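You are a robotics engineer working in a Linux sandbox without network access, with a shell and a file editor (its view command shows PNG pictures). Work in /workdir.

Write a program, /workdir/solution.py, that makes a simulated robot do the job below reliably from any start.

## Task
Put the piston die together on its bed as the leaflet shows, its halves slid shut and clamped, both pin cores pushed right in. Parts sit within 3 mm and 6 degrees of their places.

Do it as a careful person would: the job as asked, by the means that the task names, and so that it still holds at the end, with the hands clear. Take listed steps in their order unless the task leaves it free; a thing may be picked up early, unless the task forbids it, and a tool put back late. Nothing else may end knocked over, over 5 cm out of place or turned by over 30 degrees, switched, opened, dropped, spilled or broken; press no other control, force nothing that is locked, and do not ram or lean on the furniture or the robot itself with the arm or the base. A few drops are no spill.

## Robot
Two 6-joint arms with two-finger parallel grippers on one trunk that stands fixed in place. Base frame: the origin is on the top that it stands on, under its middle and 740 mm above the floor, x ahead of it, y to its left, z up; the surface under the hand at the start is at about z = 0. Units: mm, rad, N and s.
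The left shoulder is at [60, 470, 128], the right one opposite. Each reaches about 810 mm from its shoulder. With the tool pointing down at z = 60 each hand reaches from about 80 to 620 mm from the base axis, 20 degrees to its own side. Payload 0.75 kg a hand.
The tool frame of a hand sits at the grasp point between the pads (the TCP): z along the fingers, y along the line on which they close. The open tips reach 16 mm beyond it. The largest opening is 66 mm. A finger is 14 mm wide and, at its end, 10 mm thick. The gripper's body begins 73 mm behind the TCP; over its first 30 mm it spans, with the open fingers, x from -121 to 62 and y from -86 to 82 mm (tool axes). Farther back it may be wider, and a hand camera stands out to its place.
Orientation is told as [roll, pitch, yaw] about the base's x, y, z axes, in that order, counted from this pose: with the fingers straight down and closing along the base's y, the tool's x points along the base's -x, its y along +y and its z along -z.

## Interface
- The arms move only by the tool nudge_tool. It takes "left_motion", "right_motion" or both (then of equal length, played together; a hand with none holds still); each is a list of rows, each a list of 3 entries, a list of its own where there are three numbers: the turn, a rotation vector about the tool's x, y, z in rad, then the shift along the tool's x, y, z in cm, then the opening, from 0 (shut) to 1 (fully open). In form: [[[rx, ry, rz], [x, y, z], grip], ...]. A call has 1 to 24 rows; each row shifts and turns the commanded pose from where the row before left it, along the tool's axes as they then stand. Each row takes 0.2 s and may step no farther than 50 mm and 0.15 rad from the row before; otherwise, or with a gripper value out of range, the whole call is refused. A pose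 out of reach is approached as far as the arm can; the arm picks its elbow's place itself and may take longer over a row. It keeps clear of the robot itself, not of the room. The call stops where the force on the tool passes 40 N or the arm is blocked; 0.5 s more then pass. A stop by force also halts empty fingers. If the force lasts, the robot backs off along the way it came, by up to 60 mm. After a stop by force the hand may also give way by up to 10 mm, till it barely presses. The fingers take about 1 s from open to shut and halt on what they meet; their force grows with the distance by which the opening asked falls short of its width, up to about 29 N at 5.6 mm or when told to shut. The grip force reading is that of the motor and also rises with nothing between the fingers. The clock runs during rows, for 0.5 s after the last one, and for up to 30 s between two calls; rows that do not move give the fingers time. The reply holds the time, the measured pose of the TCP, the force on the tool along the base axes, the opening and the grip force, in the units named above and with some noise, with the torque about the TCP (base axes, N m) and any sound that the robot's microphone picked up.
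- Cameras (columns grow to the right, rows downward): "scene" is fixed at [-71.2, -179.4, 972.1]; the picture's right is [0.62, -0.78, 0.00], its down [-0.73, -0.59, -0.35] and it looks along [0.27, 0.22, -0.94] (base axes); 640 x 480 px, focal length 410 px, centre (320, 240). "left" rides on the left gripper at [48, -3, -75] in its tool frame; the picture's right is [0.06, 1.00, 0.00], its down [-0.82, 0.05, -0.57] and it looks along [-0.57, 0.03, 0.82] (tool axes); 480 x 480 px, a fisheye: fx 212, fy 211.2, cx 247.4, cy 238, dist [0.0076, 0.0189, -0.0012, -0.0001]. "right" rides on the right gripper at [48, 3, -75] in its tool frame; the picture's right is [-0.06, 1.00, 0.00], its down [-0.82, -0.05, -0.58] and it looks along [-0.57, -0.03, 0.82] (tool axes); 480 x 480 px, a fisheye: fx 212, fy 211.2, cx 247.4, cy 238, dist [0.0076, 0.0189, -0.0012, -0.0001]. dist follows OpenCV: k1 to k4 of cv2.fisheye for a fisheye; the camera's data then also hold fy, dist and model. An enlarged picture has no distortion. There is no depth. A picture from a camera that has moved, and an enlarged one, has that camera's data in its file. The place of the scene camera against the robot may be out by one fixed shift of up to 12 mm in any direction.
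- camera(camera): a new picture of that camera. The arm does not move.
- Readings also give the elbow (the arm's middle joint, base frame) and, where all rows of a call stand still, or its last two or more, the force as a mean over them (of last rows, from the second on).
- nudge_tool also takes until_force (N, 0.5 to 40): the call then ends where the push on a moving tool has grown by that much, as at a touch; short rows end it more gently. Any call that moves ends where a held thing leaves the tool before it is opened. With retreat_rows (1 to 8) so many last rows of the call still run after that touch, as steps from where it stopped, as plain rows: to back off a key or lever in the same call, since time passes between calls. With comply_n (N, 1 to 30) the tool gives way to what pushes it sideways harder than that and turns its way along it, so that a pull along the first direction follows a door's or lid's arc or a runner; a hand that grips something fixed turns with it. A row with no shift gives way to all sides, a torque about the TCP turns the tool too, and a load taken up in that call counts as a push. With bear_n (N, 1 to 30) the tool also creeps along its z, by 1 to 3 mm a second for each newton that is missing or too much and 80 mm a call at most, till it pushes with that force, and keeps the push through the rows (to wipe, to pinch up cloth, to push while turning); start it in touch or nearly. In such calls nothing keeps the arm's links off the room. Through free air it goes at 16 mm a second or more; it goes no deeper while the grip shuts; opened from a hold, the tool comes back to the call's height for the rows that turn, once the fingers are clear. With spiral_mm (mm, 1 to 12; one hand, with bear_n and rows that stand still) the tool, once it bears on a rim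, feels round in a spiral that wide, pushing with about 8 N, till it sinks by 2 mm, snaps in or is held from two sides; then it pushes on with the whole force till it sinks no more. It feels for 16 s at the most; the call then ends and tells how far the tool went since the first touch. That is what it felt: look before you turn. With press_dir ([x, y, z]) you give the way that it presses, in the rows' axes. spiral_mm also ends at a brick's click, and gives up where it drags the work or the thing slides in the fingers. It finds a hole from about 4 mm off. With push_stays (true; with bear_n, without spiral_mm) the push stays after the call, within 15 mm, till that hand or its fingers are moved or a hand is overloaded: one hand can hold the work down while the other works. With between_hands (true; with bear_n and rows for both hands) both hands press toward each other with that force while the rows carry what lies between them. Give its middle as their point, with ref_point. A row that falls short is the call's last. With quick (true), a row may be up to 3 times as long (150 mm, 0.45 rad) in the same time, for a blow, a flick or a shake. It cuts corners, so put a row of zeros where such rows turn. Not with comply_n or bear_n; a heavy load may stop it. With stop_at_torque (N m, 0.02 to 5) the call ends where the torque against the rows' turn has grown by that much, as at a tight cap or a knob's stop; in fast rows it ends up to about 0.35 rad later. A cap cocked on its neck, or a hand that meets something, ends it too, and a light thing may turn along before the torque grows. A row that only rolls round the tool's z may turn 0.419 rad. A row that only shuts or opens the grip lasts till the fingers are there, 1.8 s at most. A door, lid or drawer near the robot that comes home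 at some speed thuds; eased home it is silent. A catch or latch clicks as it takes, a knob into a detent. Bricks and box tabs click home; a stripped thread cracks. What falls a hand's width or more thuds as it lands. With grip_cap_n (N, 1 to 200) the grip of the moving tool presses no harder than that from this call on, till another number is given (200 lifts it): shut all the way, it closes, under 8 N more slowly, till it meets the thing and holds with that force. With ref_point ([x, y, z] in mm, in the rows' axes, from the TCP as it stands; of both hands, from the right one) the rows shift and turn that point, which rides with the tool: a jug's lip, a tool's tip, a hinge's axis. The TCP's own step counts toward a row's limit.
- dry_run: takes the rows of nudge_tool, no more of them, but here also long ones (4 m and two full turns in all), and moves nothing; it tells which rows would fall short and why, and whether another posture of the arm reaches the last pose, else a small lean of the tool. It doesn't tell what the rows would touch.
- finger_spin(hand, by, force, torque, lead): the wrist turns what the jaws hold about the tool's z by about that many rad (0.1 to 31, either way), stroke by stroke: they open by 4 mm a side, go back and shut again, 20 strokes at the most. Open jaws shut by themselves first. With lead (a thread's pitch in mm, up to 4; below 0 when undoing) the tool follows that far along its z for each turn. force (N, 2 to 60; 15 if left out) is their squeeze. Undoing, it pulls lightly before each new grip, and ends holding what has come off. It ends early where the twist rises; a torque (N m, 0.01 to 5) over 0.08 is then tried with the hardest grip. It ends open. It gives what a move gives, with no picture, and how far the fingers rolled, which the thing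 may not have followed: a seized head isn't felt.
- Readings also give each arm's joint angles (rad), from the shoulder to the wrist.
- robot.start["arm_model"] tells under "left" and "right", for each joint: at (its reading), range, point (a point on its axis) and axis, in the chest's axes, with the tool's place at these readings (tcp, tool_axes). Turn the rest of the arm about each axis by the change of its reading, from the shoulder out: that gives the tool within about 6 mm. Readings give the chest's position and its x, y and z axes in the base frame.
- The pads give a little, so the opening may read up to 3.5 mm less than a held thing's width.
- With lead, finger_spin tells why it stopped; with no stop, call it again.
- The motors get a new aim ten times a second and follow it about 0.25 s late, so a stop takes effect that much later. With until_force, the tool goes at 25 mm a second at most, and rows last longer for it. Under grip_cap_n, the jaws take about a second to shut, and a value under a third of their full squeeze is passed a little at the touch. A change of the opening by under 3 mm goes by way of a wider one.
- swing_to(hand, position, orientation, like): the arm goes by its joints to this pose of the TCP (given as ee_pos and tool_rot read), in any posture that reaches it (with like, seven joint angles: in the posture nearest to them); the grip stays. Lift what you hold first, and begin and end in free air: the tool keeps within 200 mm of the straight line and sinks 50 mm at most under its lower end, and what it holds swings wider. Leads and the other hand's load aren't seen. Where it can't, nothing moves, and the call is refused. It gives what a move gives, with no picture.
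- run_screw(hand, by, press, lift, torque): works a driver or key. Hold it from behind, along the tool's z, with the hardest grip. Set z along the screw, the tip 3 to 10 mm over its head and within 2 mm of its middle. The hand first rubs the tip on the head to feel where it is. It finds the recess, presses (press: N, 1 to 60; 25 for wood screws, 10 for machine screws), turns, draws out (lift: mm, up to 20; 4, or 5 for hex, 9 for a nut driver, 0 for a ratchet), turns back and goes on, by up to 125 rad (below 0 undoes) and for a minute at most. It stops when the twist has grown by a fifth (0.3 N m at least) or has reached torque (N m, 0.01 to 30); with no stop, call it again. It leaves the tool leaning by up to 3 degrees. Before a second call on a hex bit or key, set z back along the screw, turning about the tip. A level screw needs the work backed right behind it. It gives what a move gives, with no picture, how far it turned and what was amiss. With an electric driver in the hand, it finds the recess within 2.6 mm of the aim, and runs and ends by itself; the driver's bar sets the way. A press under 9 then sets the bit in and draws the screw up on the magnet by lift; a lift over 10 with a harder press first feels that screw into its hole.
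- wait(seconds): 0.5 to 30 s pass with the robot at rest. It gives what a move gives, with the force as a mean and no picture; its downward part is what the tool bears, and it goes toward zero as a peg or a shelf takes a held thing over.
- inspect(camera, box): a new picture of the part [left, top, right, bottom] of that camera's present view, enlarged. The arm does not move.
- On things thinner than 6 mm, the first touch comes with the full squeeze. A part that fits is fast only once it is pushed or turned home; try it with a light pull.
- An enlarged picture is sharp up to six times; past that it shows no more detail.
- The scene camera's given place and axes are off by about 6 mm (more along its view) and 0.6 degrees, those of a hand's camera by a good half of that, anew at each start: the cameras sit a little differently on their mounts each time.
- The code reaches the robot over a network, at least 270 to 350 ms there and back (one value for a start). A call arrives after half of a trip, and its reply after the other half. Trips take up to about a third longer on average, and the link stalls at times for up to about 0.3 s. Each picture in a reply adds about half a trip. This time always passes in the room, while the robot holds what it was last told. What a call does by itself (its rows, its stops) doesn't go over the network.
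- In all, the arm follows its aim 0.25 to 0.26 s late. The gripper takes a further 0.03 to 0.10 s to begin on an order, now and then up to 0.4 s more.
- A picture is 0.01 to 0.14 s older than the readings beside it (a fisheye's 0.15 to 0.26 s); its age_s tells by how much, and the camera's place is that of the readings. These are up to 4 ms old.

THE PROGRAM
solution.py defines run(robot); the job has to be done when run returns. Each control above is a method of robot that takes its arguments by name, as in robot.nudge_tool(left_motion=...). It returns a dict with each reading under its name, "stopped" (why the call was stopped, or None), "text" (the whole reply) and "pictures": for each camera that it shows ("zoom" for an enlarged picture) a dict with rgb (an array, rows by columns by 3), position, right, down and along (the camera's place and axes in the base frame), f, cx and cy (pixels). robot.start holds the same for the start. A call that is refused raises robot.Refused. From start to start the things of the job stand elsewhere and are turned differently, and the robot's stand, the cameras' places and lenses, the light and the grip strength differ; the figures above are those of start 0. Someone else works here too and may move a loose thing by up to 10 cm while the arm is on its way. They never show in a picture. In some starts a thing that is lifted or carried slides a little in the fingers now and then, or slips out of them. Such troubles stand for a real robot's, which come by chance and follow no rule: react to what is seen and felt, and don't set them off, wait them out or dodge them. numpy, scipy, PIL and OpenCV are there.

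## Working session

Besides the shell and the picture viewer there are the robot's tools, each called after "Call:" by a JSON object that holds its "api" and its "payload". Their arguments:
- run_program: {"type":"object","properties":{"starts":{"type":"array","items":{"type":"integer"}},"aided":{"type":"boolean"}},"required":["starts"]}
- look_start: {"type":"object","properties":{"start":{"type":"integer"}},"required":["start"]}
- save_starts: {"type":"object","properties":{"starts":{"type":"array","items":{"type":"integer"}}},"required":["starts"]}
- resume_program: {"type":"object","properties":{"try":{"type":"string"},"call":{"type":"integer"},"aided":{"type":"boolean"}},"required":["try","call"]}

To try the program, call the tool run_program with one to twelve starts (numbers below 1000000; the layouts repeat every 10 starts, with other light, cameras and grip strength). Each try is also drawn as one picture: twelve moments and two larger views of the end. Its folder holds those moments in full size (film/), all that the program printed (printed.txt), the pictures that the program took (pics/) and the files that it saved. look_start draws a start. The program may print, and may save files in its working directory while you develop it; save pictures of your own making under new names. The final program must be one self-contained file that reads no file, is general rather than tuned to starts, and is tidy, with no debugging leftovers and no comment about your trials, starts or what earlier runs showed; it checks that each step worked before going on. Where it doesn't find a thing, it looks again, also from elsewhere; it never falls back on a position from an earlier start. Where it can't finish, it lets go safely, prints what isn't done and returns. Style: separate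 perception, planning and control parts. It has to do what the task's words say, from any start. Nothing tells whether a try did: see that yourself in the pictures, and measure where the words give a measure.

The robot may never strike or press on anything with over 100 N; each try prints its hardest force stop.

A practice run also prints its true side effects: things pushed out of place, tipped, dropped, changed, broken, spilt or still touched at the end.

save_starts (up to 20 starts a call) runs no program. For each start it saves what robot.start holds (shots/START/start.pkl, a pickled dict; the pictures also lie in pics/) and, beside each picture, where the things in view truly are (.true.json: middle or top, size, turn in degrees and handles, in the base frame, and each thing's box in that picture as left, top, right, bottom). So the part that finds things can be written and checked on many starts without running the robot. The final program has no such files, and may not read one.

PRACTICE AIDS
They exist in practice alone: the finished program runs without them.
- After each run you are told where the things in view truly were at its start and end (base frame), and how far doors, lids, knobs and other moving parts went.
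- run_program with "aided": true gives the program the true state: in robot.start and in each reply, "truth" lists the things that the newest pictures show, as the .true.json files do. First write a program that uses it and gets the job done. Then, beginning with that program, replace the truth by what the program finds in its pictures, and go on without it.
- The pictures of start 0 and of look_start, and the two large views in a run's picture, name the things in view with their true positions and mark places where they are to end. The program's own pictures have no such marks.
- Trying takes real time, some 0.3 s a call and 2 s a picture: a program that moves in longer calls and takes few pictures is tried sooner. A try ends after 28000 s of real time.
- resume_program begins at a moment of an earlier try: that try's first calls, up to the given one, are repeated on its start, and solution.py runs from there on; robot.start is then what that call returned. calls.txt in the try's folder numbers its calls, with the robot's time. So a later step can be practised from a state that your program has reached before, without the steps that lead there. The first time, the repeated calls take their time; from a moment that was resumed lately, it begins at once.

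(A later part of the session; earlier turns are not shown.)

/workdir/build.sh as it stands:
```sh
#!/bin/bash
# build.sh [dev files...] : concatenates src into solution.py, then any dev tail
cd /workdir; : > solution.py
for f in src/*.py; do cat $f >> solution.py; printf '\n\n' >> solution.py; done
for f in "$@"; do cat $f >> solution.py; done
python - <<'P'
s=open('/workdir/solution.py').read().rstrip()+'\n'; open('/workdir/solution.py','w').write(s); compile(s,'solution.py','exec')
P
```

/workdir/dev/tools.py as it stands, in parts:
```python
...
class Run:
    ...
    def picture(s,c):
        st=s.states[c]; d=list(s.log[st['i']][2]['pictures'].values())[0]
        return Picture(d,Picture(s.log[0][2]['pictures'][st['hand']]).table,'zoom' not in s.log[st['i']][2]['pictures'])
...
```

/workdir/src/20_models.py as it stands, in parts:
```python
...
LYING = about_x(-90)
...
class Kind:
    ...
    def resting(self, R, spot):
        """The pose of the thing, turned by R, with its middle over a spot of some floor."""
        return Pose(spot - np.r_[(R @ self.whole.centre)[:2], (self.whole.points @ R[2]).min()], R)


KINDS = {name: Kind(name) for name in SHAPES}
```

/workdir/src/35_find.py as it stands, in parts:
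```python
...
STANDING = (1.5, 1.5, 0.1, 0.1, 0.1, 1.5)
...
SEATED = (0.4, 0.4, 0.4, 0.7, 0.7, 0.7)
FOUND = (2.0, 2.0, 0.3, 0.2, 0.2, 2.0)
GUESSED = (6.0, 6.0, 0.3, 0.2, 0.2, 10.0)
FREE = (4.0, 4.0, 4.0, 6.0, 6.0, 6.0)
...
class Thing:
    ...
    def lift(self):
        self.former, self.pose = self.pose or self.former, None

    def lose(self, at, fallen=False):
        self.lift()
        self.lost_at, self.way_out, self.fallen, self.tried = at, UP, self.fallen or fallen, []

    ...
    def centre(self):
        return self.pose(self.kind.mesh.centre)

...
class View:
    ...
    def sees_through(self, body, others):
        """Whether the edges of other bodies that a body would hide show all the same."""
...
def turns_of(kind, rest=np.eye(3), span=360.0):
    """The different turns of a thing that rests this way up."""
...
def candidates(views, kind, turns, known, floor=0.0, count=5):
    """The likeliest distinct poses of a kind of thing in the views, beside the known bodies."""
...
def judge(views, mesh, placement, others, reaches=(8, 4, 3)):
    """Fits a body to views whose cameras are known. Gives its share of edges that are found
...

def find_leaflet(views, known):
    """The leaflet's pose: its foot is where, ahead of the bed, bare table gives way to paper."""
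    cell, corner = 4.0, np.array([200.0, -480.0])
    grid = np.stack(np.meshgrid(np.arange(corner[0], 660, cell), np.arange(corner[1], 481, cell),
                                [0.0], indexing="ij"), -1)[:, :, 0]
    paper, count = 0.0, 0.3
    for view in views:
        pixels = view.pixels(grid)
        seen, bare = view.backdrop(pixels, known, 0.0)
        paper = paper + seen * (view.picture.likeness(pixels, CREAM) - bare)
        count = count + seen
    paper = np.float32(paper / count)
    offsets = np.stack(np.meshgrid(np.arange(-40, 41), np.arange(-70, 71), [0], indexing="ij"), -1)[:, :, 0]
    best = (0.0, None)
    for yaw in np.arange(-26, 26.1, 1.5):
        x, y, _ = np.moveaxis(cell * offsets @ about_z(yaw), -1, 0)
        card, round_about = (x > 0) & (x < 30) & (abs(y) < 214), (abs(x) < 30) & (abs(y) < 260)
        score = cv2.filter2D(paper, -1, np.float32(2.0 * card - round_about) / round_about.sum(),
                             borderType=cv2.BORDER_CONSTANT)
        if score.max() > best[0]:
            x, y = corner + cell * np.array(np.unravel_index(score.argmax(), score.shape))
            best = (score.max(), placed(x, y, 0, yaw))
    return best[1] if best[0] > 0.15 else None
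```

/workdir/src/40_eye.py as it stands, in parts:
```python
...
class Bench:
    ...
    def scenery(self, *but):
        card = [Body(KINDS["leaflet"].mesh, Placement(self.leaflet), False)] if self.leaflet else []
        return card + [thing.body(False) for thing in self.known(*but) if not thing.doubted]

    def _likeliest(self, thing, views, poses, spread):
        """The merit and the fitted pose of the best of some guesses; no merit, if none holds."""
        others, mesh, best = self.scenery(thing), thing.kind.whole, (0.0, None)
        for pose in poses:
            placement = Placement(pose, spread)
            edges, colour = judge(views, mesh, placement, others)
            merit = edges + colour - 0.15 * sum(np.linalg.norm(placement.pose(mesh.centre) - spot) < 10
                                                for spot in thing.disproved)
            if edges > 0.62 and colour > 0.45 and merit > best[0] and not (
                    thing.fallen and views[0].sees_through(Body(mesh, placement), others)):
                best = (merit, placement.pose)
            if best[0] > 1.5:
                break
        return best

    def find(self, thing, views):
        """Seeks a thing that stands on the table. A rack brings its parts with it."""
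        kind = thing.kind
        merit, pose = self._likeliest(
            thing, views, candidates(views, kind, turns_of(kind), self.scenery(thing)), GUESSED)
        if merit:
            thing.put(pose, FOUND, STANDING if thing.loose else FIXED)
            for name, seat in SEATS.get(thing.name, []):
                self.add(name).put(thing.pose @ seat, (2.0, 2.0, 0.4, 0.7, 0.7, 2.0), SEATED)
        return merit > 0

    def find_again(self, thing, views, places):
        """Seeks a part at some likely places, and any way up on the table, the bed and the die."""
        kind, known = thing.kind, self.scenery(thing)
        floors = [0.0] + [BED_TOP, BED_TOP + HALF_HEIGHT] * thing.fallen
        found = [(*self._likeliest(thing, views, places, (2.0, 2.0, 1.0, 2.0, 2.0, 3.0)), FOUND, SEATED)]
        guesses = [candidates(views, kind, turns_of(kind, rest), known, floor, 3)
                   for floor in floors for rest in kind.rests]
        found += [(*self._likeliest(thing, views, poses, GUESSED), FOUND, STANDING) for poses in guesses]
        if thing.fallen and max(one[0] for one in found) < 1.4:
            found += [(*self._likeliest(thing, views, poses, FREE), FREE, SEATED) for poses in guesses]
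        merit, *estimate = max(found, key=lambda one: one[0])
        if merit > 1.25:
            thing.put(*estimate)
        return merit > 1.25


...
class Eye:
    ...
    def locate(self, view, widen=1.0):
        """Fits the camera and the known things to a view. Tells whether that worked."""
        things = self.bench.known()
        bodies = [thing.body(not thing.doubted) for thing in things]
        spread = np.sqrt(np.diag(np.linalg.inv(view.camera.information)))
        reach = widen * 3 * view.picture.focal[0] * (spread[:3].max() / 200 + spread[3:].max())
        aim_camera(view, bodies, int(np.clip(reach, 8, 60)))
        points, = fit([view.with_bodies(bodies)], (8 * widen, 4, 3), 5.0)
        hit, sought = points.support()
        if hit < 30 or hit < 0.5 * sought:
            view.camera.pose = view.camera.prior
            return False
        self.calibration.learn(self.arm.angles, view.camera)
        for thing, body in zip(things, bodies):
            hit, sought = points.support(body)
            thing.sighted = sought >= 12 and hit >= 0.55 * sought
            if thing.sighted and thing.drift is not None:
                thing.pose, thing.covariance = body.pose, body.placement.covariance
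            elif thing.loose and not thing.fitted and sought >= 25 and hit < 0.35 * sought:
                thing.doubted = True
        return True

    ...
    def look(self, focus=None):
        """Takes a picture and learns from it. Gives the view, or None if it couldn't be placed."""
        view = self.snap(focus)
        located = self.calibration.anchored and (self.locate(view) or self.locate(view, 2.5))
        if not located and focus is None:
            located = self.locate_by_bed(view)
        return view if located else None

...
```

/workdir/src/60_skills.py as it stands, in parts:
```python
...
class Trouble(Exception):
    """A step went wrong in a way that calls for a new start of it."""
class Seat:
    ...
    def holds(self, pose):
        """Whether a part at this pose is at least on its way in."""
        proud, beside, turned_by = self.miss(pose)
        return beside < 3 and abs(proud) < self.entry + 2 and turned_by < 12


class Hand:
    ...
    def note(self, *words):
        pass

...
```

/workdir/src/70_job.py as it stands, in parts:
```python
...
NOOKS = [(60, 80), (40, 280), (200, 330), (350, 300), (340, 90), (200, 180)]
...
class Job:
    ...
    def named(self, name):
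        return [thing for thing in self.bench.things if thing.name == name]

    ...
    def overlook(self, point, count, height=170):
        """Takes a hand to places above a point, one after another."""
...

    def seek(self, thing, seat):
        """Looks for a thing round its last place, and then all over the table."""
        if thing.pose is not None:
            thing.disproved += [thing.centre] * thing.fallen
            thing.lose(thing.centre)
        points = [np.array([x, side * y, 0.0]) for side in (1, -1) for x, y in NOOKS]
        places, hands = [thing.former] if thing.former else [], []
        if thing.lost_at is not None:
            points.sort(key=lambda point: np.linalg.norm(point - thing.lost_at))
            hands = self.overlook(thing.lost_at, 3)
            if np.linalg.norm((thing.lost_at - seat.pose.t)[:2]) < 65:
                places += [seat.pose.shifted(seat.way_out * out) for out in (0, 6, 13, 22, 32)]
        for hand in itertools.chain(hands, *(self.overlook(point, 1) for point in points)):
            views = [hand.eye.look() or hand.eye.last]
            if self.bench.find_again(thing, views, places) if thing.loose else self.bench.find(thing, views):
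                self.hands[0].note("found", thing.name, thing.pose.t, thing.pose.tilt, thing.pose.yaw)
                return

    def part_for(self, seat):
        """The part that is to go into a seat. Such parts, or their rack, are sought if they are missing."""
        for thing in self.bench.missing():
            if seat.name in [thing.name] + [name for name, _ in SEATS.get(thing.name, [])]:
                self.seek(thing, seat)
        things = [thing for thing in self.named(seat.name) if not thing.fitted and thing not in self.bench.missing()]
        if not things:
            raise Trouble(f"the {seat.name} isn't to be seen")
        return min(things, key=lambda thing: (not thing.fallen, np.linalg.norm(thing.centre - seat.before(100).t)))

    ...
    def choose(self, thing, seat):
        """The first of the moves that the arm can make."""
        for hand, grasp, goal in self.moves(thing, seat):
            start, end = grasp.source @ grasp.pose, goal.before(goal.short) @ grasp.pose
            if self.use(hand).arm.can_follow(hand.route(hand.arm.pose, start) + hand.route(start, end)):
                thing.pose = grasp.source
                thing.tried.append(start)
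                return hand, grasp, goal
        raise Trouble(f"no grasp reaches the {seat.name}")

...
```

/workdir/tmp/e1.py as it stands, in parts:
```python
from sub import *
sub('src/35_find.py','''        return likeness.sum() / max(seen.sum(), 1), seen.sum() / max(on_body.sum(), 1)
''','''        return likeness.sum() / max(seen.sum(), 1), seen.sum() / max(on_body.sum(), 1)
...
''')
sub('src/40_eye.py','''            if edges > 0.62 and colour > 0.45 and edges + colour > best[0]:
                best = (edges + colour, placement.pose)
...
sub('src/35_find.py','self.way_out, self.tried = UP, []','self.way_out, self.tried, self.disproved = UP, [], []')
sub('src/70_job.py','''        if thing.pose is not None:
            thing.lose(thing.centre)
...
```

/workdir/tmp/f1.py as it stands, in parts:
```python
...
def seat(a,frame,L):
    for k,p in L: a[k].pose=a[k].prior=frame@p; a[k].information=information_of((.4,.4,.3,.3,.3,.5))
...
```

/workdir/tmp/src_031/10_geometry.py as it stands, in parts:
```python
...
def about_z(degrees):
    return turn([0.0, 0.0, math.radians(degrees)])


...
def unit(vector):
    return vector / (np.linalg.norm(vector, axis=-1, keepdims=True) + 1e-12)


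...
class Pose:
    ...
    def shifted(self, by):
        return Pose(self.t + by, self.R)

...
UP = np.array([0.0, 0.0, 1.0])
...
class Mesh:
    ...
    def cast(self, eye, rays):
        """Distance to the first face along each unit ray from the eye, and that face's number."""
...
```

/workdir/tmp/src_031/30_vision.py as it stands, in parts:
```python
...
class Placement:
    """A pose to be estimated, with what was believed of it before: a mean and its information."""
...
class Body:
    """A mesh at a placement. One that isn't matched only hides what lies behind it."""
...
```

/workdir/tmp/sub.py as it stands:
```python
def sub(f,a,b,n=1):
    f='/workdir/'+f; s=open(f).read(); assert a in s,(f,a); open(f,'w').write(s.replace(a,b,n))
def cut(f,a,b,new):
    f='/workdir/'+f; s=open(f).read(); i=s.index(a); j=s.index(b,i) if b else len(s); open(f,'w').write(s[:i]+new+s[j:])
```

```bash
cd /workdir/tmp && cat > e2.py <<'E'
from sub import *
sub('src/35_find.py','''def find_leaflet(views, known):''','''def buried(points, bodies):
    """Whether a good part of the points lie under the table's top or under that of the bodies."""
    eye = points.mean(0) + 1000 * UP
    covered = cast(bodies, eye, unit(points - eye))[0] < np.linalg.norm(points - eye, axis=1) - 2.5
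    return (covered | (points[:, 2] < -2.5)).mean() > 0.08


def find_leaflet(views, known):''')
cut('src/40_eye.py','    def _likeliest(','    def find(self','''    def _likeliest(self, thing, views, poses, spread, lying=False):
        """The merit and the fitted pose of the best of some guesses; no merit, if none holds.
        A thing that is `lying` about must be on top of the others."""
        others, mesh, best = self.scenery(thing), thing.kind.whole, (0.0, None)
        for pose in poses:
            body = Body(mesh, Placement(pose, spread))
            edges, colour = judge(views, mesh, body.placement, others)
            merit = edges + colour - 0.15 * sum(np.linalg.norm(body.pose(mesh.centre) - spot) < 10
                                                for spot in thing.disproved)
            if edges > 0.62 and colour > 0.45 and merit > best[0] and not (lying and (
                    buried(body.pose(thing.kind.points[::4]), others) or views[0].sees_through(body, others))):
                best = (merit, body.pose)
            if best[0] > 1.5:
                break
        return best

''')
sub('src/40_eye.py','self._likeliest(thing, views, poses, GUESSED), FOUND, STANDING)','self._likeliest(thing, views, poses, GUESSED, True), FOUND, STANDING)')
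sub('src/40_eye.py','self._likeliest(thing, views, poses, FREE), FREE, SEATED)','self._likeliest(thing, views, poses, FREE, True), FREE, SEATED)')
cut('src/70_job.py','    def seek(','    def part_for','''    def look_closer(self, thing, places):
        """Makes sure, from right above it, of a fallen part and of the way up that it lies."""
        pose, centre, thing.doubted = thing.pose, thing.centre, True
        for hand in self.overlook(centre, 2, max(centre[2] + 70, 120)):
            hand.eye.look()
            if self.bench.find_again(thing, [hand.eye.look(centre) or hand.eye.last], places + [pose]):
                return True
        thing.disproved.append(centre)
        thing.lift()
        return False

    def seek(self, thing, seat):
        """Looks for a thing round its last place, and then all over the table."""
        if thing.pose is not None:
            thing.disproved += [thing.centre] * thing.fallen
            thing.lose(thing.centre)
        points = [np.array([x, side * y, 0.0]) for side in (1, -1) for x, y in NOOKS]
        places, hands = [thing.former] if thing.former else [], []
        if thing.lost_at is not None:
            points.sort(key=lambda point: np.linalg.norm(point - thing.lost_at))
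            hands = self.overlook(thing.lost_at, 3)
            if np.linalg.norm((thing.lost_at - seat.pose.t)[:2]) < 65:
                places += [seat.pose.shifted(seat.way_out * out) for out in (0, 6, 13, 22, 32)]
        for hand in itertools.chain(hands, *(self.overlook(point, 1) for point in points)):
            views = [hand.eye.look() or hand.eye.last]
            found = self.bench.find_again(thing, views, places) if thing.loose else self.bench.find(thing, views)
            if found:
                self.hands[0].note("glimpsed", thing.name, thing.pose.t, thing.pose.tilt, thing.pose.yaw)
            if found and (not thing.fallen or self.look_closer(thing, places)):
                self.hands[0].note("found", thing.name, thing.pose.t, thing.pose.tilt, thing.pose.yaw)
                return

''')
sub('src/70_job.py','''        raise Trouble(f"no grasp reaches the {seat.name}")''','''        thing.doubted = True
        raise Trouble(f"no grasp reaches the {seat.name}")''')
E
python e2.py && cd .. && ./build.sh dev/log.py dev/trace.py && OMP_NUM_THREADS=1 timeout 570 python -u dev/smoke.py 1 0 2 "$(cat tmp/fd.py)" 2>&1 | grep -v '^    judge\| line \| feed \| held ' | cut -c1-200 | tail -50
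```

```text
== 0 right side core 16 cpu=35
== 0 right side core at call 16 t=35 wall=1797886182 cpu=35
  [17] grasp left 2.95 0.32 0.00 right side core
  [23] at grasp [ 0.07 -0.08 -0.01]
FAKE dropped side core [344.14 205.23  17.3 ] -161.36725551599983
right side core: the side core slipped out of the fingers
  [79] grasp left 2.94 0.25 0.00 right side core
  [84] at grasp [-0.07  0.25 -0.01]
FAKE dropped side core [348.   196.59  17.3 ] 63.96529571406261
right side core: the side core slipped out of the fingers
right side core: the side core isn't to be seen
right side core: the side core isn't to be seen
True
== 1 left side core 286 cpu=572
== 1 left side core at call 286 t=515 wall=1797886716 cpu=572
```

```bash
cd /workdir && cat > tmp/fa.py <<'E'
t=job.named('side core')[0]; th=min([x for x in F.things if x[0]=='side core'],key=lambda x:np.linalg.norm(x[1].t-t.pose.t))
th[1]=KINDS['side core'].resting(about_z(57)@LYING,np.array([333.,196,0])); print('true',th[1].t)
t.lose(np.array([333.,196,60]),True)
for hand in job.overlook(t.lost_at,2):
    v=hand.eye.look(); others=job.bench.scenery(t); print('tool',hand.arm.pose.t)
    for rest in t.kind.rests:
        for pose in candidates([v],t.kind,turns_of(t.kind,rest),others,0.,3):
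            b=Body(t.kind.whole,Placement(pose,GUESSED)); e,c=judge([v],t.kind.whole,b.placement,others)
            print(b.pose.t,round(b.pose.yaw),round(e,2),round(c,2),buried(b.pose(t.kind.points[::4]),others),v.sees_through(b,others))
    cv2.imwrite('/workdir/tmp/m.png',v.picture.rgb[...,::-1])
last=0
E
OMP_NUM_THREADS=1 timeout 570 python -u dev/smoke.py 1 0 2 "$(cat tmp/fa.py)" 2>&1 | cut -c1-200 | tail -50
```

```text
true [339.84 191.56  17.3 ]
tool [332.7  196.38 171.38]
[344.69 182.91  17.29] 56 0.89 0.88 True False
[324.95 179.94  17.3 ] -36 0.64 0.72 True False
[327.15 178.58  17.3 ] -29 0.54 0.7 True False
[324.14 180.54  -6.25] 137 0.55 0.74 True False
[345.11 183.15  -6.25] -126 0.81 0.88 True False
[331.96 177.35  -6.26] 162 0.38 0.61 True False
tool [331.87 194.05 170.09]
[326.01 179.14  17.3 ] -33 0.62 0.79 True False
[335.61 199.21  17.3 ] -116 0.25 0.41 True False
[344.46 183.06  17.3 ] 57 0.96 0.91 True False
[327.21 178.09  -6.26] 151 0.59 0.76 True False
[345.04 182.72  -6.25] -121 0.86 0.87 True False
[321.9  187.11  -6.25] 117 0.4 0.65 True False
sim 45.30000000000009 real 47.19656014442444
```

```bash
cd /workdir && sed -n 60,246p src/10_geometry.py
```

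```text
class Pose:
    """A rigid placement: turn R, then shift t (mm)."""

    def __init__(self, t=(0, 0, 0), R=None):
        self.t = np.array(t, float)
        self.R = np.eye(3) if R is None else np.array(R, float)

    def __matmul__(self, other):
        return Pose(self.R @ other.t + self.t, self.R @ other.R)

    def __call__(self, points):
        return np.asarray(points, float) @ self.R.T + self.t

    @property
    def inverse(self):
        return Pose(-self.R.T @ self.t, self.R.T)

    @property
    def yaw(self):
        return math.degrees(math.atan2(self.R[1, 0] - self.R[0, 1], self.R[0, 0] + self.R[1, 1]))

    @property
    def tilt(self):
        return math.degrees(math.acos(np.clip(self.R[2, 2], -1, 1)))

    def shifted(self, by):
        return Pose(self.t + by, self.R)

    def stepped(self, step):
        """Shifted by step[:3] and turned about its own origin by step[3:], in the parent's axes."""
        return Pose(self.t + step[:3], turn(step[3:]) @ self.R)

    def minus(self, other):
        """The step that leads from the other pose to this one."""
        return np.r_[self.t - other.t, turn_vector(self.R @ other.R.T)]

    def toward(self, other, share):
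        return self.stepped(other.minus(self) * share)


UP = np.array([0.0, 0.0, 1.0])
MIRROR = Pose(R=np.diag([1.0, -1.0, 1.0]))


def placed(x=0.0, y=0.0, z=0.0, yaw=0.0):
    return Pose([x, y, z], about_z(yaw))


class Mesh:
    """A solid's flat faces. A face is (loops, material); its first loop runs anticlockwise seen
    from outside, and further loops are holes and run the other way."""

    def __init__(self, faces):
        index, points, fans, starts, normals, offsets, sides = {}, [], [], [], [], [], {}
        self.materials = np.array([material for _, material in faces])
        for number, (loops, _) in enumerate(faces):
            outer = np.asarray(loops[0], float)
            normal = unit(np.cross(outer - outer[0], np.roll(outer, -1, 0) - outer[0]).sum(0))
            normals.append(normal)
            offsets.append(normal @ outer.mean(0))
            starts.append(len(fans))
            for loop in loops:
                ids = []
                for point in loop:
                    ids.append(index.setdefault(tuple(np.round(point, 4) + 0.0), len(points)))
                    if ids[-1] == len(points):
                        points.append(point)
                fans += [(ids[0], a, b) for a, b in zip(ids[1:], ids[2:])]
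                for a, b in zip(ids, ids[1:] + ids[:1]):
                    sides.setdefault((min(a, b), max(a, b)), []).append(number)
        self.points = np.array(points, float)
        self.fans = np.array(fans)
        self.fan_face = np.repeat(np.arange(len(faces)), np.diff(starts + [len(fans)]))
        self.normals, self.offsets = np.array(normals), np.array(offsets)
        pairs = [(key, owners[i:i + 2]) for key, owners in sides.items()
                 for i in range(0, len(owners) - 1, 2)]
        self.edges = np.array([key for key, _ in pairs])
        self.edge_faces = np.array([owners for _, owners in pairs])
        bend = (self.normals[self.edge_faces[:, 0]] * self.normals[self.edge_faces[:, 1]]).sum(1)
        self.sharp = bend < math.cos(math.radians(32))
        self.low, self.high = self.points.min(0), self.points.max(0)
        self.centre = (self.low + self.high) / 2
        self.radius = np.linalg.norm(self.points - self.centre, axis=1).max()

    def cast(self, eye, rays):
        """Distance to the first face along each unit ray from the eye, and that face's number."""
        depth, face = np.full(len(rays), np.inf), np.zeros(len(rays), int)
        away = self.centre - eye
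        along = rays @ away
        near = np.flatnonzero(away @ away - along * np.abs(along) < self.radius ** 2
                              if away @ away > self.radius ** 2 else np.ones(len(rays), bool))
        height = self.normals @ eye - self.offsets
        keep = height[self.fan_face] > 1e-6
        if not len(near) or not keep.any():
            return depth, face
        a, b, c = (self.points[self.fans[keep, k]] - eye for k in range(3))
        walls = np.stack([np.cross(a, b), np.cross(b, c), np.cross(c, a)])
        sign = np.sign((walls[0] * c).sum(1))
        walls = (walls * sign[:, None]).astype(np.float32)
        faces, first = np.unique(self.fan_face[keep], return_index=True)
        for chunk in np.array_split(near, len(near) // 2000 + 1):
            d = rays[chunk].astype(np.float32).T
            inside = (walls[0] @ d >= 0) & (walls[1] @ d >= 0) & (walls[2] @ d >= 0)
            hit = np.add.reduceat(inside * sign[:, None].astype(np.int8), first, axis=0) != 0
            which, ray = np.nonzero(hit)
            slope = (self.normals[faces[which]] * rays[chunk[ray]]).sum(1)
            distance = height[faces[which]] / np.maximum(-slope, 1e-9)
            order = np.argsort(-distance)
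            depth[chunk[ray[order]]] = distance[order]
            face[chunk[ray[order]]] = faces[which[order]]
        return depth, face

    def surface(self, spacing):
        """Points all over the outside, about so far apart, and the material at each."""
        points, materials = [], []
        for axis in range(3):
            across = [k for k in range(3) if k != axis]
            steps = [np.arange(self.low[k] - 2.7, self.high[k] + 3, spacing) for k in across]
            targets = np.tile(self.centre, (len(steps[0]) * len(steps[1]), 1))
            targets[:, across] = np.stack(np.meshgrid(*steps), -1).reshape(-1, 2)
            for side in (-1, 1):
                eye = self.centre + side * 40 * self.radius * np.eye(3)[axis]
                rays = unit(targets - eye)
                depth, face = self.cast(eye, rays)
                met = np.isfinite(depth)
                points.append(eye + rays[met] * depth[met, None])
                materials.append(self.materials[face[met]])
        return np.concatenate(points), np.concatenate(materials)


def rectangle(x0, x1, y0, y1):
    return np.array([[x0, y0], [x1, y0], [x1, y1], [x0, y1]], float)


def oblong(half_x, half_y, x=0.0, y=0.0):
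    return rectangle(x - half_x, x + half_x, y - half_y, y + half_y)


def arc(radius, start, end, count, x=0.0, y=0.0):
    angles = np.radians(np.linspace(start, end, count))
    return np.c_[x + radius * np.cos(angles), y + radius * np.sin(angles)]


def circle(radius, x=0.0, y=0.0, count=24):
    return arc(radius, 0, 360, count + 1, x, y)[:-1]


def at_height(outline, z):
    return np.c_[outline, np.full(len(outline), float(z))]


def walls_between(rings, material):
    count = len(rings[0])
    return [([[low[i], low[(i + 1) % count], high[(i + 1) % count], high[i]]], material)
            for low, high in zip(rings, rings[1:]) for i in range(count)]


def solid(levels, material, holes=()):
    """Faces of a body whose anticlockwise outline passes through the levels (outline, z) from
    the bottom up. Each hole lists its levels from the top down."""
    rings = [at_height(*level) for level in levels]
    faces = walls_between(rings, material)
    top, bottom = [rings[-1]], [rings[0][::-1]]
    for hole in holes:
        inner = [at_height(*level) for level in hole]
        faces += walls_between(inner, material)
        top.append(inner[0][::-1])
        if hole[-1][1] > levels[0][1]:
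            faces.append(([inner[-1]], material))
        else:
            bottom.append(inner[-1])
    return faces + [(top, material), (bottom, material)]


def prism(outline, z0, z1, material, holes=()):
    return solid([(outline, z0), (outline, z1)], material, holes)


def turned(profile, material, bore=(), count=24, x=0.0, y=0.0):
    """A body of revolution: (radius, z) of the outside going up and of the bore going down."""
    outside, inside = ([(circle(r, x, y, count), z) for r, z in p] for p in (profile, bore))
    return solid(outside, material, [inside] if inside else [])


def moved(faces, pose):
    order = 1 if np.linalg.det(pose.R) > 0 else -1
    return [([pose(loop)[::order] for loop in loops], material) for loops, material in faces]
```

View /workdir/tmp/m.png

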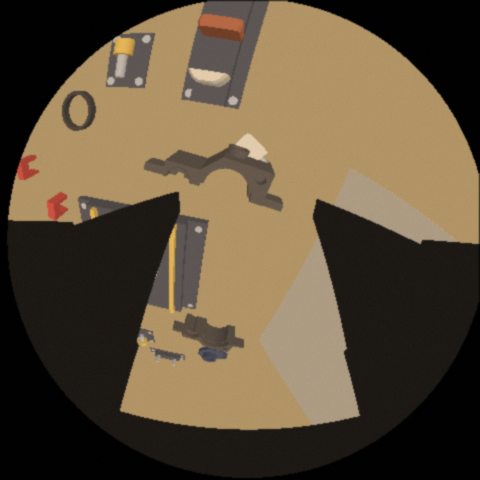

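```bash
cd /workdir && ./build.sh dev/log.py dev/trace.py && cat dev/opts.py && rm -rf tmp/src_033 && cp -r src tmp/src_033
```

```text
SKIP=(); GO_ON=True
import random as _r
DROPS=sorted(set(_r.SystemRandom().choices(range(16),[3,3,3,.5,.5,2,2,1,1,1,2,2,2,1,2,2],k=6)))
```

Call:
{"api": "run_program", "payload": {"starts": [70,71,72,73,74,75,76,77,78,79]}}

```text
start 70: the program ran to its end; ended at 1135 s after 463 calls; force stops 0; side effects: none; picture: runs/033_start70/film.png
truly, at the start (base frame, mm): side core middle [275.0, 421.0, 28.0], turned 90.0 degrees; side core middle [275.0, 319.0, 28.0], turned -90.0 degrees; wedge core middle [275.0, 370.0, 28.0], turned -90.0 degrees; left die half middle [235.0, 186.0, 24.0], turned -103.0 degrees; die clamp middle [69.0, 140.0, 17.0], turned -73.0 degrees; pin core middle [170.0, 336.0, 15.0], turned 0.0 degrees; dowel middle [206.0, -335.0, 19.0], turned -90.0 degrees; right die half middle [268.0, -101.0, 24.0], turned -106.0 degrees; die clamp middle [108.0, 283.0, 17.0], turned -94.0 degrees; pin core middle [170.0, -236.0, 15.0], turned 180.0 degrees; dowel middle [254.0, -335.0, 19.0], turned -90.0 degrees; ring insert middle [32.0, 334.0, 5.0], turned -81.0 degrees; crown die middle [368.0, -226.0, 12.0], turned -96.0 degrees; feeder sleeve middle [9.0, -105.0, 18.0], turned -66.0 degrees; foam filter middle [8.0, -162.0, 9.0], turned -98.0 degrees; pouring cup middle [41.0, -274.0, 20.0], turned -121.0 degrees
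truly, at the end (base frame, mm): side core middle [224.0, 100.0, 28.0], turned 68.0 degrees; side core middle [210.0, 38.0, 35.0], turned -90.0 degrees; wedge core middle [210.0, 50.0, 35.0], turned 90.0 degrees; left die half middle [244.0, 169.0, 31.0], turned -104.0 degrees; die clamp middle [69.0, 140.0, 17.0], turned -73.0 degrees; pin core middle [170.0, 336.0, 15.0], turned 0.0 degrees; dowel middle [206.0, -335.0, 19.0], turned -90.0 degrees; right die half middle [268.0, -101.0, 24.0], turned -106.0 degrees; die clamp middle [108.0, 283.0, 17.0], turned -94.0 degrees; pin core middle [170.0, -236.0, 15.0], turned 180.0 degrees; dowel middle [254.0, -335.0, 19.0], turned -90.0 degrees; ring insert middle [32.0, 334.0, 5.0], turned -81.0 degrees; crown die middle [368.0, -226.0, 12.0], turned -96.0 degrees; feeder sleeve middle [9.0, -105.0, 18.0], turned -66.0 degrees; foam filter middle [8.0, -162.0, 9.0], turned -98.0 degrees; pouring cup middle [41.0, -274.0, 20.0], turned -121.0 degrees
1d:FAIL426 3:FAIL538

start 71: the program ran to its end; ended at 1192 s after 495 calls; force stops 0; side effects: none; picture: runs/033_start71/film.png
truly, at the start (base frame, mm): side core middle [275.0, 371.0, 28.0], turned 90.0 degrees; side core middle [275.0, 269.0, 28.0], turned -90.0 degrees; wedge core middle [275.0, 320.0, 28.0], turned -90.0 degrees; left die half middle [304.0, 185.0, 24.0], turned -96.0 degrees; die clamp middle [52.0, 81.0, 17.0], turned -101.0 degrees; pin core middle [170.0, 286.0, 15.0], turned 0.0 degrees; dowel middle [206.0, -385.0, 19.0], turned -90.0 degrees; right die half middle [333.0, -164.0, 24.0], turned -102.0 degrees; die clamp middle [-8.0, 141.0, 17.0], turned -90.0 degrees; pin core middle [170.0, -286.0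, 15.0], turned 180.0 degrees; dowel middle [254.0, -385.0, 19.0], turned -90.0 degrees; ring insert middle [103.0, 224.0, 5.0], turned -122.0 degrees; crown die middle [355.0, -307.0, 12.0], turned -54.0 degrees; feeder sleeve middle [26.0, -114.0, 18.0], turned -111.0 degrees; foam filter middle [130.0, -162.0, 9.0], turned -69.0 degrees; pouring cup middle [14.0, -309.0, 20.0], turned -88.0 degrees
truly, at the end (base frame, mm): left die half middle [197.0, 22.0, 46.0], turned -90.0 degrees; die clamp middle [261.0, 0.0, 67.0], turned -90.0 degrees; pin core middle [210.0, 40.0, 42.0], turned 169.0 degrees; dowel middle [239.0, -26.0, 75.0], turned 77.0 degrees; right die half middle [197.0, -22.0, 46.0], turned -90.0 degrees; die clamp middle [134.0, 0.0, 67.0], turned -91.0 degrees; pin core middle [210.0, -41.0, 42.0], turned 6.0 degrees; dowel middle [239.0, 26.0, 75.0], turned 91.0 degrees; crown die middle [215.0, 0.0, 82.0], turned -90.0 degrees; feeder sleeve middle [211.0, 0.0, 98.0], turned 147.0 degrees; pouring cup middle [160.0, 0.0, 90.0], turned -73.0 degrees
0d:ok121 5d:ok107 8d:ok91 11d:ok207

start 72: the program ran to its end; ended at 2050 s after 629 calls; force stops 0; side effects: none; picture: runs/033_start72/film.png
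truly, at the start (base frame, mm): side core middle [275.0, 421.0, 28.0], turned 90.0 degrees; side core middle [275.0, 319.0, 28.0], turned -90.0 degrees; wedge core middle [275.0, 370.0, 28.0], turned -90.0 degrees; left die half middle [237.0, 210.0, 24.0], turned -60.0 degrees; die clamp middle [85.0, 176.0, 17.0], turned -121.0 degrees; pin core middle [170.0, 336.0, 15.0], turned 0.0 degrees; dowel middle [206.0, -335.0, 19.0], turned -90.0 degrees; right die half middle [295.0, -109.0, 24.0], turned -82.0 degrees; die clamp middle [132.0, 187.0, 17.0], turned -113.0 degrees; pin core middle [170.0, -236.0, 15.0], turned 180.0 degrees; dowel middle [254.0, -335.0, 19.0], turned -90.0 degrees; ring insert middle [27.0, 300.0, 5.0], turned -85.0 degrees; crown die middle [336.0, -219.0, 12.0], turned -74.0 degrees; feeder sleeve middle [37.0, -109.0, 18.0], turned -129.0 degrees; foam filter middle [1.0, -161.0, 9.0], turned -112.0 degrees; pouring cup middle [0.0, -291.0, 20.0], turned -122.0 degrees
truly, at the end (base frame, mm): side core middle [210.0, 62.0, 35.0], turned 90.0 degrees; side core middle [210.0, 38.0, 35.0], turned -90.0 degrees; wedge core middle [234.0, 430.0, 16.0], turned -144.0 degrees; left die half middle [197.0, 72.0, 46.0], turned -89.0 degrees; die clamp middle [85.0, 176.0, 17.0], turned -121.0 degrees; pin core middle [170.0, 336.0, 15.0], turned 0.0 degrees; dowel middle [206.0, -335.0, 19.0], turned -90.0 degrees; right die half middle [245.0, -99.0, 19.0], turned 53.0 degrees; die clamp middle [132.0, 187.0, 17.0], turned -113.0 degrees; pin core middle [170.0, -236.0, 15.0], turned 180.0 degrees; dowel middle [254.0, -335.0, 19.0], turned -90.0 degrees; ring insert middle [27.0, 300.0, 5.0], turned -85.0 degrees; crown die middle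 [336.0, -219.0, 12.0], turned -74.0 degrees; feeder sleeve middle [37.0, -109.0, 18.0], turned -129.0 degrees; foam filter middle [1.0, -161.0, 9.0], turned -112.0 degrees; pouring cup middle [0.0, -291.0, 20.0], turned -122.0 degrees
2d:FAIL336 4d:FAIL1452

start 73: the program ran to its end; ended at 2285 s after 894 calls; force stops 1, the hardest at 41 N; side effects: none; picture: runs/033_start73/film.png
truly, at the start (base frame, mm): side core middle [275.0, 421.0, 28.0], turned 90.0 degrees; side core middle [275.0, 319.0, 28.0], turned -90.0 degrees; wedge core middle [275.0, 370.0, 28.0], turned -90.0 degrees; left die half middle [300.0, 192.0, 24.0], turned -117.0 degrees; die clamp middle [183.0, 204.0, 17.0], turned -98.0 degrees; pin core middle [170.0, 336.0, 15.0], turned 0.0 degrees; dowel middle [206.0, -335.0, 19.0], turned -90.0 degrees; right die half middle [219.0, -113.0, 24.0], turned -57.0 degrees; die clamp middle [1.0, 219.0, 17.0], turned -116.0 degrees; pin core middle [170.0, -236.0, 15.0], turned 180.0 degrees; dowel middle [254.0, -335.0, 19.0], turned -90.0 degrees; ring insert middle [121.0, 260.0, 5.0], turned -54.0 degrees; crown die middle [340.0, -249.0, 12.0], turned -66.0 degrees; feeder sleeve middle [49.0, -140.0, 18.0], turned -63.0 degrees; foam filter middle [99.0, -180.0, 9.0], turned -80.0 degrees; pouring cup middle [92.0, -257.0, 20.0], turned -66.0 degrees
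truly, at the end (base frame, mm): side core middle [180.0, 257.0, 6.0], turned 89.0 degrees; side core middle [310.0, 325.0, 15.0], turned 0.0 degrees; wedge core middle [201.0, 317.0, 9.0], turned 180.0 degrees; left die half middle [198.0, 72.0, 46.0], turned -90.0 degrees; die clamp middle [262.0, 50.0, 67.0], turned -91.0 degrees; pin core middle [210.0, 91.0, 42.0], turned 175.0 degrees; dowel middle [240.0, 24.0, 75.0], turned -45.0 degrees; right die half middle [197.0, 28.0, 46.0], turned -90.0 degrees; die clamp middle [135.0, 50.0, 67.0], turned 90.0 degrees; pin core middle [210.0, 10.0, 42.0], turned 6.0 degrees; dowel middle [239.0, 76.0, 75.0], turned -149.0 degrees; crown die middle [215.0, 50.0, 82.0], turned -90.0 degrees; feeder sleeve middle [211.0, 50.0, 98.0], turned 4.0 degrees; pouring cup middle [160.0, 50.0, 90.0], turned 11.0 degrees; leaflet middle [515.0, 152.0, 133.0], turned -91.0 degrees
0d:FAIL408 1d:FAIL344 2d:FAIL712 5d:ok89 6d:ok96

start 74: the program ran to its end; ended at 2878 s after 992 calls; force stops 2, the hardest at 61 N; side effects: none; picture: runs/033_start74/film.png
truly, at the start (base frame, mm): side core middle [275.0, 421.0, 28.0], turned 90.0 degrees; side core middle [275.0, 319.0, 28.0], turned -90.0 degrees; wedge core middle [275.0, 370.0, 28.0], turned -90.0 degrees; left die half middle [184.0, 198.0, 24.0], turned -86.0 degrees; die clamp middle [132.0, 258.0, 17.0], turned -57.0 degrees; pin core middle [170.0, 336.0, 15.0], turned 0.0 degrees; dowel middle [206.0, -335.0, 19.0], turned -90.0 degrees; right die half middle [240.0, -150.0, 24.0], turned -82.0 degrees; die clamp middle [71.0, 179.0, 17.0], turned -84.0 degrees; pin core middle [170.0, -236.0, 15.0], turned 180.0 degrees; dowel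 middle [254.0, -335.0, 19.0], turned -90.0 degrees; ring insert middle [45.0, 342.0, 5.0], turned -74.0 degrees; crown die middle [346.0, -245.0, 12.0], turned -113.0 degrees; feeder sleeve middle [78.0, -85.0, 18.0], turned -119.0 degrees; foam filter middle [64.0, -156.0, 9.0], turned -86.0 degrees; pouring cup middle [17.0, -271.0, 20.0], turned -117.0 degrees
truly, at the end (base frame, mm): side core middle [210.0, 62.0, 35.0], turned 90.0 degrees; side core middle [210.0, 38.0, 35.0], turned -90.0 degrees; wedge core middle [210.0, 50.0, 35.0], turned 90.0 degrees; left die half middle [197.0, 73.0, 46.0], turned -90.0 degrees; die clamp middle [134.0, 50.0, 67.0], turned 90.0 degrees; pin core middle [239.0, 343.0, 11.0], turned -144.0 degrees; dowel middle [239.0, 76.0, 75.0], turned -119.0 degrees; right die half middle [197.0, 28.0, 46.0], turned -90.0 degrees; die clamp middle [261.0, 50.0, 67.0], turned -90.0 degrees; pin core middle [210.0, 91.0, 42.0], turned -6.0 degrees; dowel middle [239.0, 24.0, 75.0], turned -15.0 degrees; crown die middle [214.0, 50.0, 82.0], turned -90.0 degrees; feeder sleeve middle [210.0, 50.0, 98.0], turned 174.0 degrees; foam filter middle [161.0, 51.0, 69.0], turned 82.0 degrees; pouring cup middle [161.0, 52.0, 90.0], turned -45.0 degrees; leaflet middle [470.0, 99.0, 133.0], turned -96.0 degrees
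2d:ok102 5d:ok90 7d:ok477 8:FAIL1332 12d:ok106 13d:ok98 e(self.nearest_hands(thing.centre[1] - self.bench.bed.pose.t[1] / 2)[0])
                                       ^^^^^^^^^^^^
  File "solution.py", line 913, in centre
    return self.pose(self.kind.mesh.centre)
           ~~~~~~~~~^^^^^^^^^^^^^^^^^^^^^^^
TypeError: 'NoneType' object is not callable

start 75: the program ran to its end; ended at 3347 s after 1084 calls; force stops 0; side effects: none; picture: runs/033_start75/film.png
truly, at the start (base frame, mm): side core middle [275.0, 371.0, 28.0], turned 90.0 degrees; side core middle [275.0, 269.0, 28.0], turned -90.0 degrees; wedge core middle [275.0, 320.0, 28.0], turned -90.0 degrees; left die half middle [334.0, 167.0, 24.0], turned -106.0 degrees; die clamp middle [123.0, 200.0, 17.0], turned -56.0 degrees; pin core middle [170.0, 286.0, 15.0], turned 0.0 degrees; dowel middle [206.0, -385.0, 19.0], turned -90.0 degrees; right die half middle [205.0, -201.0, 24.0], turned -97.0 degrees; die clamp middle [129.0, 146.0, 17.0], turned -63.0 degrees; pin core middle [170.0, -286.0, 15.0], turned 180.0 degrees; dowel middle [254.0, -385.0, 19.0], turned -90.0 degrees; ring insert middle [20.0, 279.0, 5.0], turned -76.0 degrees; crown die middle [340.0, -246.0, 12.0], turned -91.0 degrees; feeder sleeve middle [45.0, -88.0, 18.0], turned -59.0 degrees; foam filter middle [37.0, -261.0, 9.0], turned -91.0 degrees; pouring cup middle [95.0, -292.0, 20.0], turned -86.0 degrees
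truly, at the end (base frame, mm): side core middle [250.0, 141.0, 6.0], turned -74.0 degrees; left die half middle [197.0, 22.0, 46.0], turned -90.0 degrees; die clamp middle [134.0, 0.0, 67.0], turned -90.0 degrees; pin core middle [210.0, 41.0, 42.0], turned 169.0 degrees; dowel middle [239.0, -26.0, 75.0], turned 120.0 degrees; right die half middle [197.0, -22.0, 46.0], turned -90.0 degrees; die clamp middle [261.0, 0.0, 67.0], turned -91.0 degrees; pin core middle [210.0, -41.0, 42.0], turned 90.0 degrees; dowel middle [239.0, 26.0, 75.0], turned 44.0 degrees; crown die middle [215.0, 1.0, 82.0], turned -90.0 degrees; feeder sleeve middle [211.0, 1.0, 98.0], turned 32.0 degrees; pouring cup middle [160.0, 0.0, 90.0], turned -174.0 degrees; leaflet middle [510.0, -131.0, 133.0], turned -89.0 degrees
0d:ok320 1d:FAIL1691 2d:ok243 6d:ok81 12d:ok100 15d:ok335

start 76: the program ran to its end; ended at 4580 s after 1494 calls; force stops 0; side effects: none; picture: runs/033_start76/film.png
truly, at the start (base frame, mm): side core middle [275.0, 421.0, 28.0], turned 90.0 degrees; side core middle [275.0, 319.0, 28.0], turned -90.0 degrees; wedge core middle [275.0, 370.0, 28.0], turned -90.0 degrees; left die half middle [169.0, 210.0, 24.0], turned -117.0 degrees; die clamp middle [81.0, 109.0, 17.0], turned -116.0 degrees; pin core middle [170.0, 336.0, 15.0], turned 0.0 degrees; dowel middle [206.0, -335.0, 19.0], turned -90.0 degrees; right die half middle [193.0, -116.0, 24.0], turned -51.0 degrees; die clamp middle [12.0, 235.0, 17.0], turned -93.0 degrees; pin core middle [170.0, -236.0, 15.0], turned 180.0 degrees; dowel middle [254.0, -335.0, 19.0], turned -90.0 degrees; ring insert middle [67.0, 321.0, 5.0], turned -58.0 degrees; crown die middle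 [357.0, -198.0, 12.0], turned -107.0 degrees; feeder sleeve middle [57.0, -68.0, 18.0], turned -106.0 degrees; foam filter middle [59.0, -183.0, 9.0], turned -72.0 degrees; pouring cup middle [96.0, -291.0, 20.0], turned -110.0 degrees
truly, at the end (base frame, mm): side core middle [207.0, 175.0, 6.0], turned -44.0 degrees; left die half middle [197.0, 72.0, 46.0], turned -90.0 degrees; die clamp middle [260.0, 50.0, 67.0], turned -91.0 degrees; pin core middle [210.0, 91.0, 42.0], turned 179.0 degrees; dowel middle [255.0, -305.0, 5.0], turned -84.0 degrees; right die half middle [197.0, 28.0, 46.0], turned -90.0 degrees; die clamp middle [133.0, 50.0, 67.0], turned -90.0 degrees; pin core middle [210.0, 9.0, 42.0], turned 6.0 degrees; dowel middle [239.0, 76.0, 75.0], turned -32.0 degrees; crown die middle [215.0, 50.0, 82.0], turned -89.0 degrees; feeder sleeve middle [211.0, 50.0, 98.0], turned 128.0 degrees; pouring cup middle [161.0, 49.0, 90.0], turned -37.0 degrees; leaflet middle [457.0, 128.0, 133.0], turned -103.0 degrees
0d:ok333 1:FAIL1709 2d:ok204 3:ok197 7d:ok211 9d:ok104 11d:FAIL1138 12d:ok121

start 77: the program ran to its end; ended at 1836 s after 571 calls; force stops 0; side effects: none; picture: runs/033_start77/film.png
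truly, at the start (base frame, mm): side core middle [275.0, 321.0, 28.0], turned 90.0 degrees; side core middle [275.0, 219.0, 28.0], turned -90.0 degrees; wedge core middle [275.0, 270.0, 28.0], turned -90.0 degrees; left die half middle [324.0, 134.0, 24.0], turned -102.0 degrees; die clamp middle [34.0, 119.0, 17.0], turned -114.0 degrees; pin core middle [170.0, 236.0, 15.0], turned 0.0 degrees; dowel middle [206.0, -435.0, 19.0], turned -90.0 degrees; right die half middle [338.0, -133.0, 24.0], turned -129.0 degrees; die clamp middle [142.0, 152.0, 17.0], turned -88.0 degrees; pin core middle [170.0, -336.0, 15.0], turned 180.0 degrees; dowel middle [254.0, -435.0, 19.0], turned -90.0 degrees; ring insert middle [44.0, 246.0, 5.0], turned -100.0 degrees; crown die middle [358.0, -320.0, 12.0], turned -61.0 degrees; feeder sleeve middle [-13.0, -93.0, 18.0], turned -66.0 degrees; foam filter middle [140.0, -176.0, 9.0], turned -122.0 degrees; pouring cup middle [12.0, -313.0, 20.0], turned -96.0 degrees
truly, at the end (base frame, mm): side core middle [254.0, 80.0, 6.0], turned 89.0 degrees; side core middle [210.0, -62.0, 35.0], turned -90.0 degrees; wedge core middle [210.0, -50.0, 35.0], turned 90.0 degrees; left die half middle [243.0, 163.0, 19.0], turned 148.0 degrees; die clamp middle [34.0, 119.0, 17.0], turned -114.0 degrees; pin core middle [170.0, 236.0, 15.0], turned 0.0 degrees; dowel middle [206.0, -435.0, 19.0], turned -90.0 degrees; right die half middle [338.0, -133.0, 24.0], turned -129.0 degrees; die clamp middle [142.0, 152.0, 17.0], turned -88.0 degrees; pin core middle [170.0, -336.0, 15.0], turned 180.0 degrees; dowel middle [254.0, -435.0, 19.0], turned -90.0 degrees; ring insert middle [44.0, 246.0, 5.0], turned -100.0 degrees; crown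 die middle [358.0, -320.0, 12.0], turned -61.0 degrees; feeder sleeve middle [-13.0, -93.0, 18.0], turned -66.0 degrees; foam filter middle [140.0, -176.0, 9.0], turned -122.0 degrees; pouring cup middle [12.0, -313.0, 20.0], turned -96.0 degrees
1d:FAIL377 3d:FAIL1277

start 78: the program ran to its end; ended at 3654 s after 1039 calls; force stops 5, the hardest at 44 N; side effects: none; picture: runs/033_start78/film.png
truly, at the start (base frame, mm): side core middle [275.0, 321.0, 28.0], turned 90.0 degrees; side core middle [275.0, 219.0, 28.0], turned -90.0 degrees; wedge core middle [275.0, 270.0, 28.0], turned -90.0 degrees; left die half middle [294.0, 112.0, 24.0], turned -114.0 degrees; die clamp middle [153.0, 97.0, 17.0], turned -103.0 degrees; pin core middle [170.0, 236.0, 15.0], turned 0.0 degrees; dowel middle [206.0, -435.0, 19.0], turned -90.0 degrees; right die half middle [307.0, -226.0, 24.0], turned -85.0 degrees; die clamp middle [66.0, 196.0, 17.0], turned -78.0 degrees; pin core middle [170.0, -336.0, 15.0], turned 180.0 degrees; dowel middle [254.0, -435.0, 19.0], turned -90.0 degrees; ring insert middle [54.0, 287.0, 5.0], turned -64.0 degrees; crown die middle [268.0, -312.0, 12.0], turned -89.0 degrees; feeder sleeve middle [116.0, -161.0, 18.0], turned -113.0 degrees; foam filter middle [-1.0, -204.0, 9.0], turned -109.0 degrees; pouring cup middle [159.0, -253.0, 20.0], turned -99.0 degrees
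truly, at the end (base frame, mm): side core middle [210.0, -62.0, 35.0], turned -90.0 degrees; side core middle [219.0, 70.0, 6.0], turned -140.0 degrees; wedge core middle [210.0, -50.0, 35.0], turned -90.0 degrees; left die half middle [245.0, 142.0, 19.0], turned 133.0 degrees; die clamp middle [153.0, 97.0, 17.0], turned -103.0 degrees; pin core middle [170.0, 236.0, 15.0], turned 0.0 degrees; dowel middle [206.0, -435.0, 19.0], turned -90.0 degrees; right die half middle [307.0, -226.0, 24.0], turned -85.0 degrees; die clamp middle [66.0, 196.0, 17.0], turned -78.0 degrees; pin core middle [170.0, -336.0, 15.0], turned 180.0 degrees; dowel middle [254.0, -435.0, 19.0], turned -90.0 degrees; ring insert middle [54.0, 287.0, 5.0], turned -64.0 degrees; crown die middle [268.0, -312.0, 12.0], turned -89.0 degrees; feeder sleeve middle [116.0, -161.0, 18.0], turned -113.0 degrees; foam filter middle [-1.0, -204.0, 9.0], turned -109.0 degrees; pouring cup middle [159.0, -253.0, 20.0], turned -99.0 degrees
0d:ok566 1d:FAIL1722 2d:ok195 3d:FAIL1114

start 79: the program ran to its end; ended at 1643 s after 652 calls; force stops 0; side effects: none; picture: runs/033_start79/film.png
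truly, at the start (base frame, mm): side core middle [275.0, 371.0, 28.0], turned 90.0 degrees; side core middle [275.0, 269.0, 28.0], turned -90.0 degrees; wedge core middle [275.0, 320.0, 28.0], turned -90.0 degrees; left die half middle [181.0, 186.0, 24.0], turned -81.0 degrees; die clamp middle [11.0, 130.0, 17.0], turned -71.0 degrees; pin core middle [170.0, 286.0, 15.0], turned 0.0 degrees; dowel middle [206.0, -385.0, 19.0], turned -90.0 degrees; right die half middle [211.0, -169.0, 24.0], turned -81.0 degrees; die clamp middle [89.0, 276.0, 17.0], turned -67.0 degrees; pin core middle [170.0, -286.0, 15.0], turned 180.0 degrees; dowel middle [254.0, -385.0, 19.0], turned -90.0 degrees; ring insert middle [14.0, 276.0, 5.0], turned -119.0 degrees; crown die middle [316.0, -291.0, 12.0], turned -115.0 degrees; feeder sleeve middle [70.0, -37.0, 18.0], turned -101.0 degrees; foam filter middle [75.0, -228.0, 9.0], turned -90.0 degrees; pouring cup middle [11.0, -238.0, 20.0], turned -77.0 degrees
truly, at the end (base frame, mm): wedge core middle [222.0, 125.0, 6.0], turned 9.0 degrees; left die half middle [197.0, 22.0, 46.0], turned -90.0 degrees; die clamp middle [261.0, 0.0, 67.0], turned 90.0 degrees; pin core middle [210.0, 41.0, 42.0], turned 175.0 degrees; dowel middle [239.0, -26.0, 75.0], turned 75.0 degrees; right die half middle [197.0, -22.0, 46.0], turned -90.0 degrees; die clamp middle [134.0, 0.0, 67.0], turned 91.0 degrees; pin core middle [210.0, -41.0, 42.0], turned -2.0 degrees; dowel middle [239.0, 26.0, 75.0], turned 16.0 degrees; crown die middle [214.0, 1.0, 82.0], turned -90.0 degrees; feeder sleeve middle [210.0, 1.0, 98.0], turned 85.0 degrees; pouring cup middle [160.0, -1.0, 90.0], turned -73.0 degrees; leaflet middle [504.0, 91.0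, 133.0], turned -97.0 degrees
2d:FAIL546 5d:ok196 8d:ok118 12d:ok100
```

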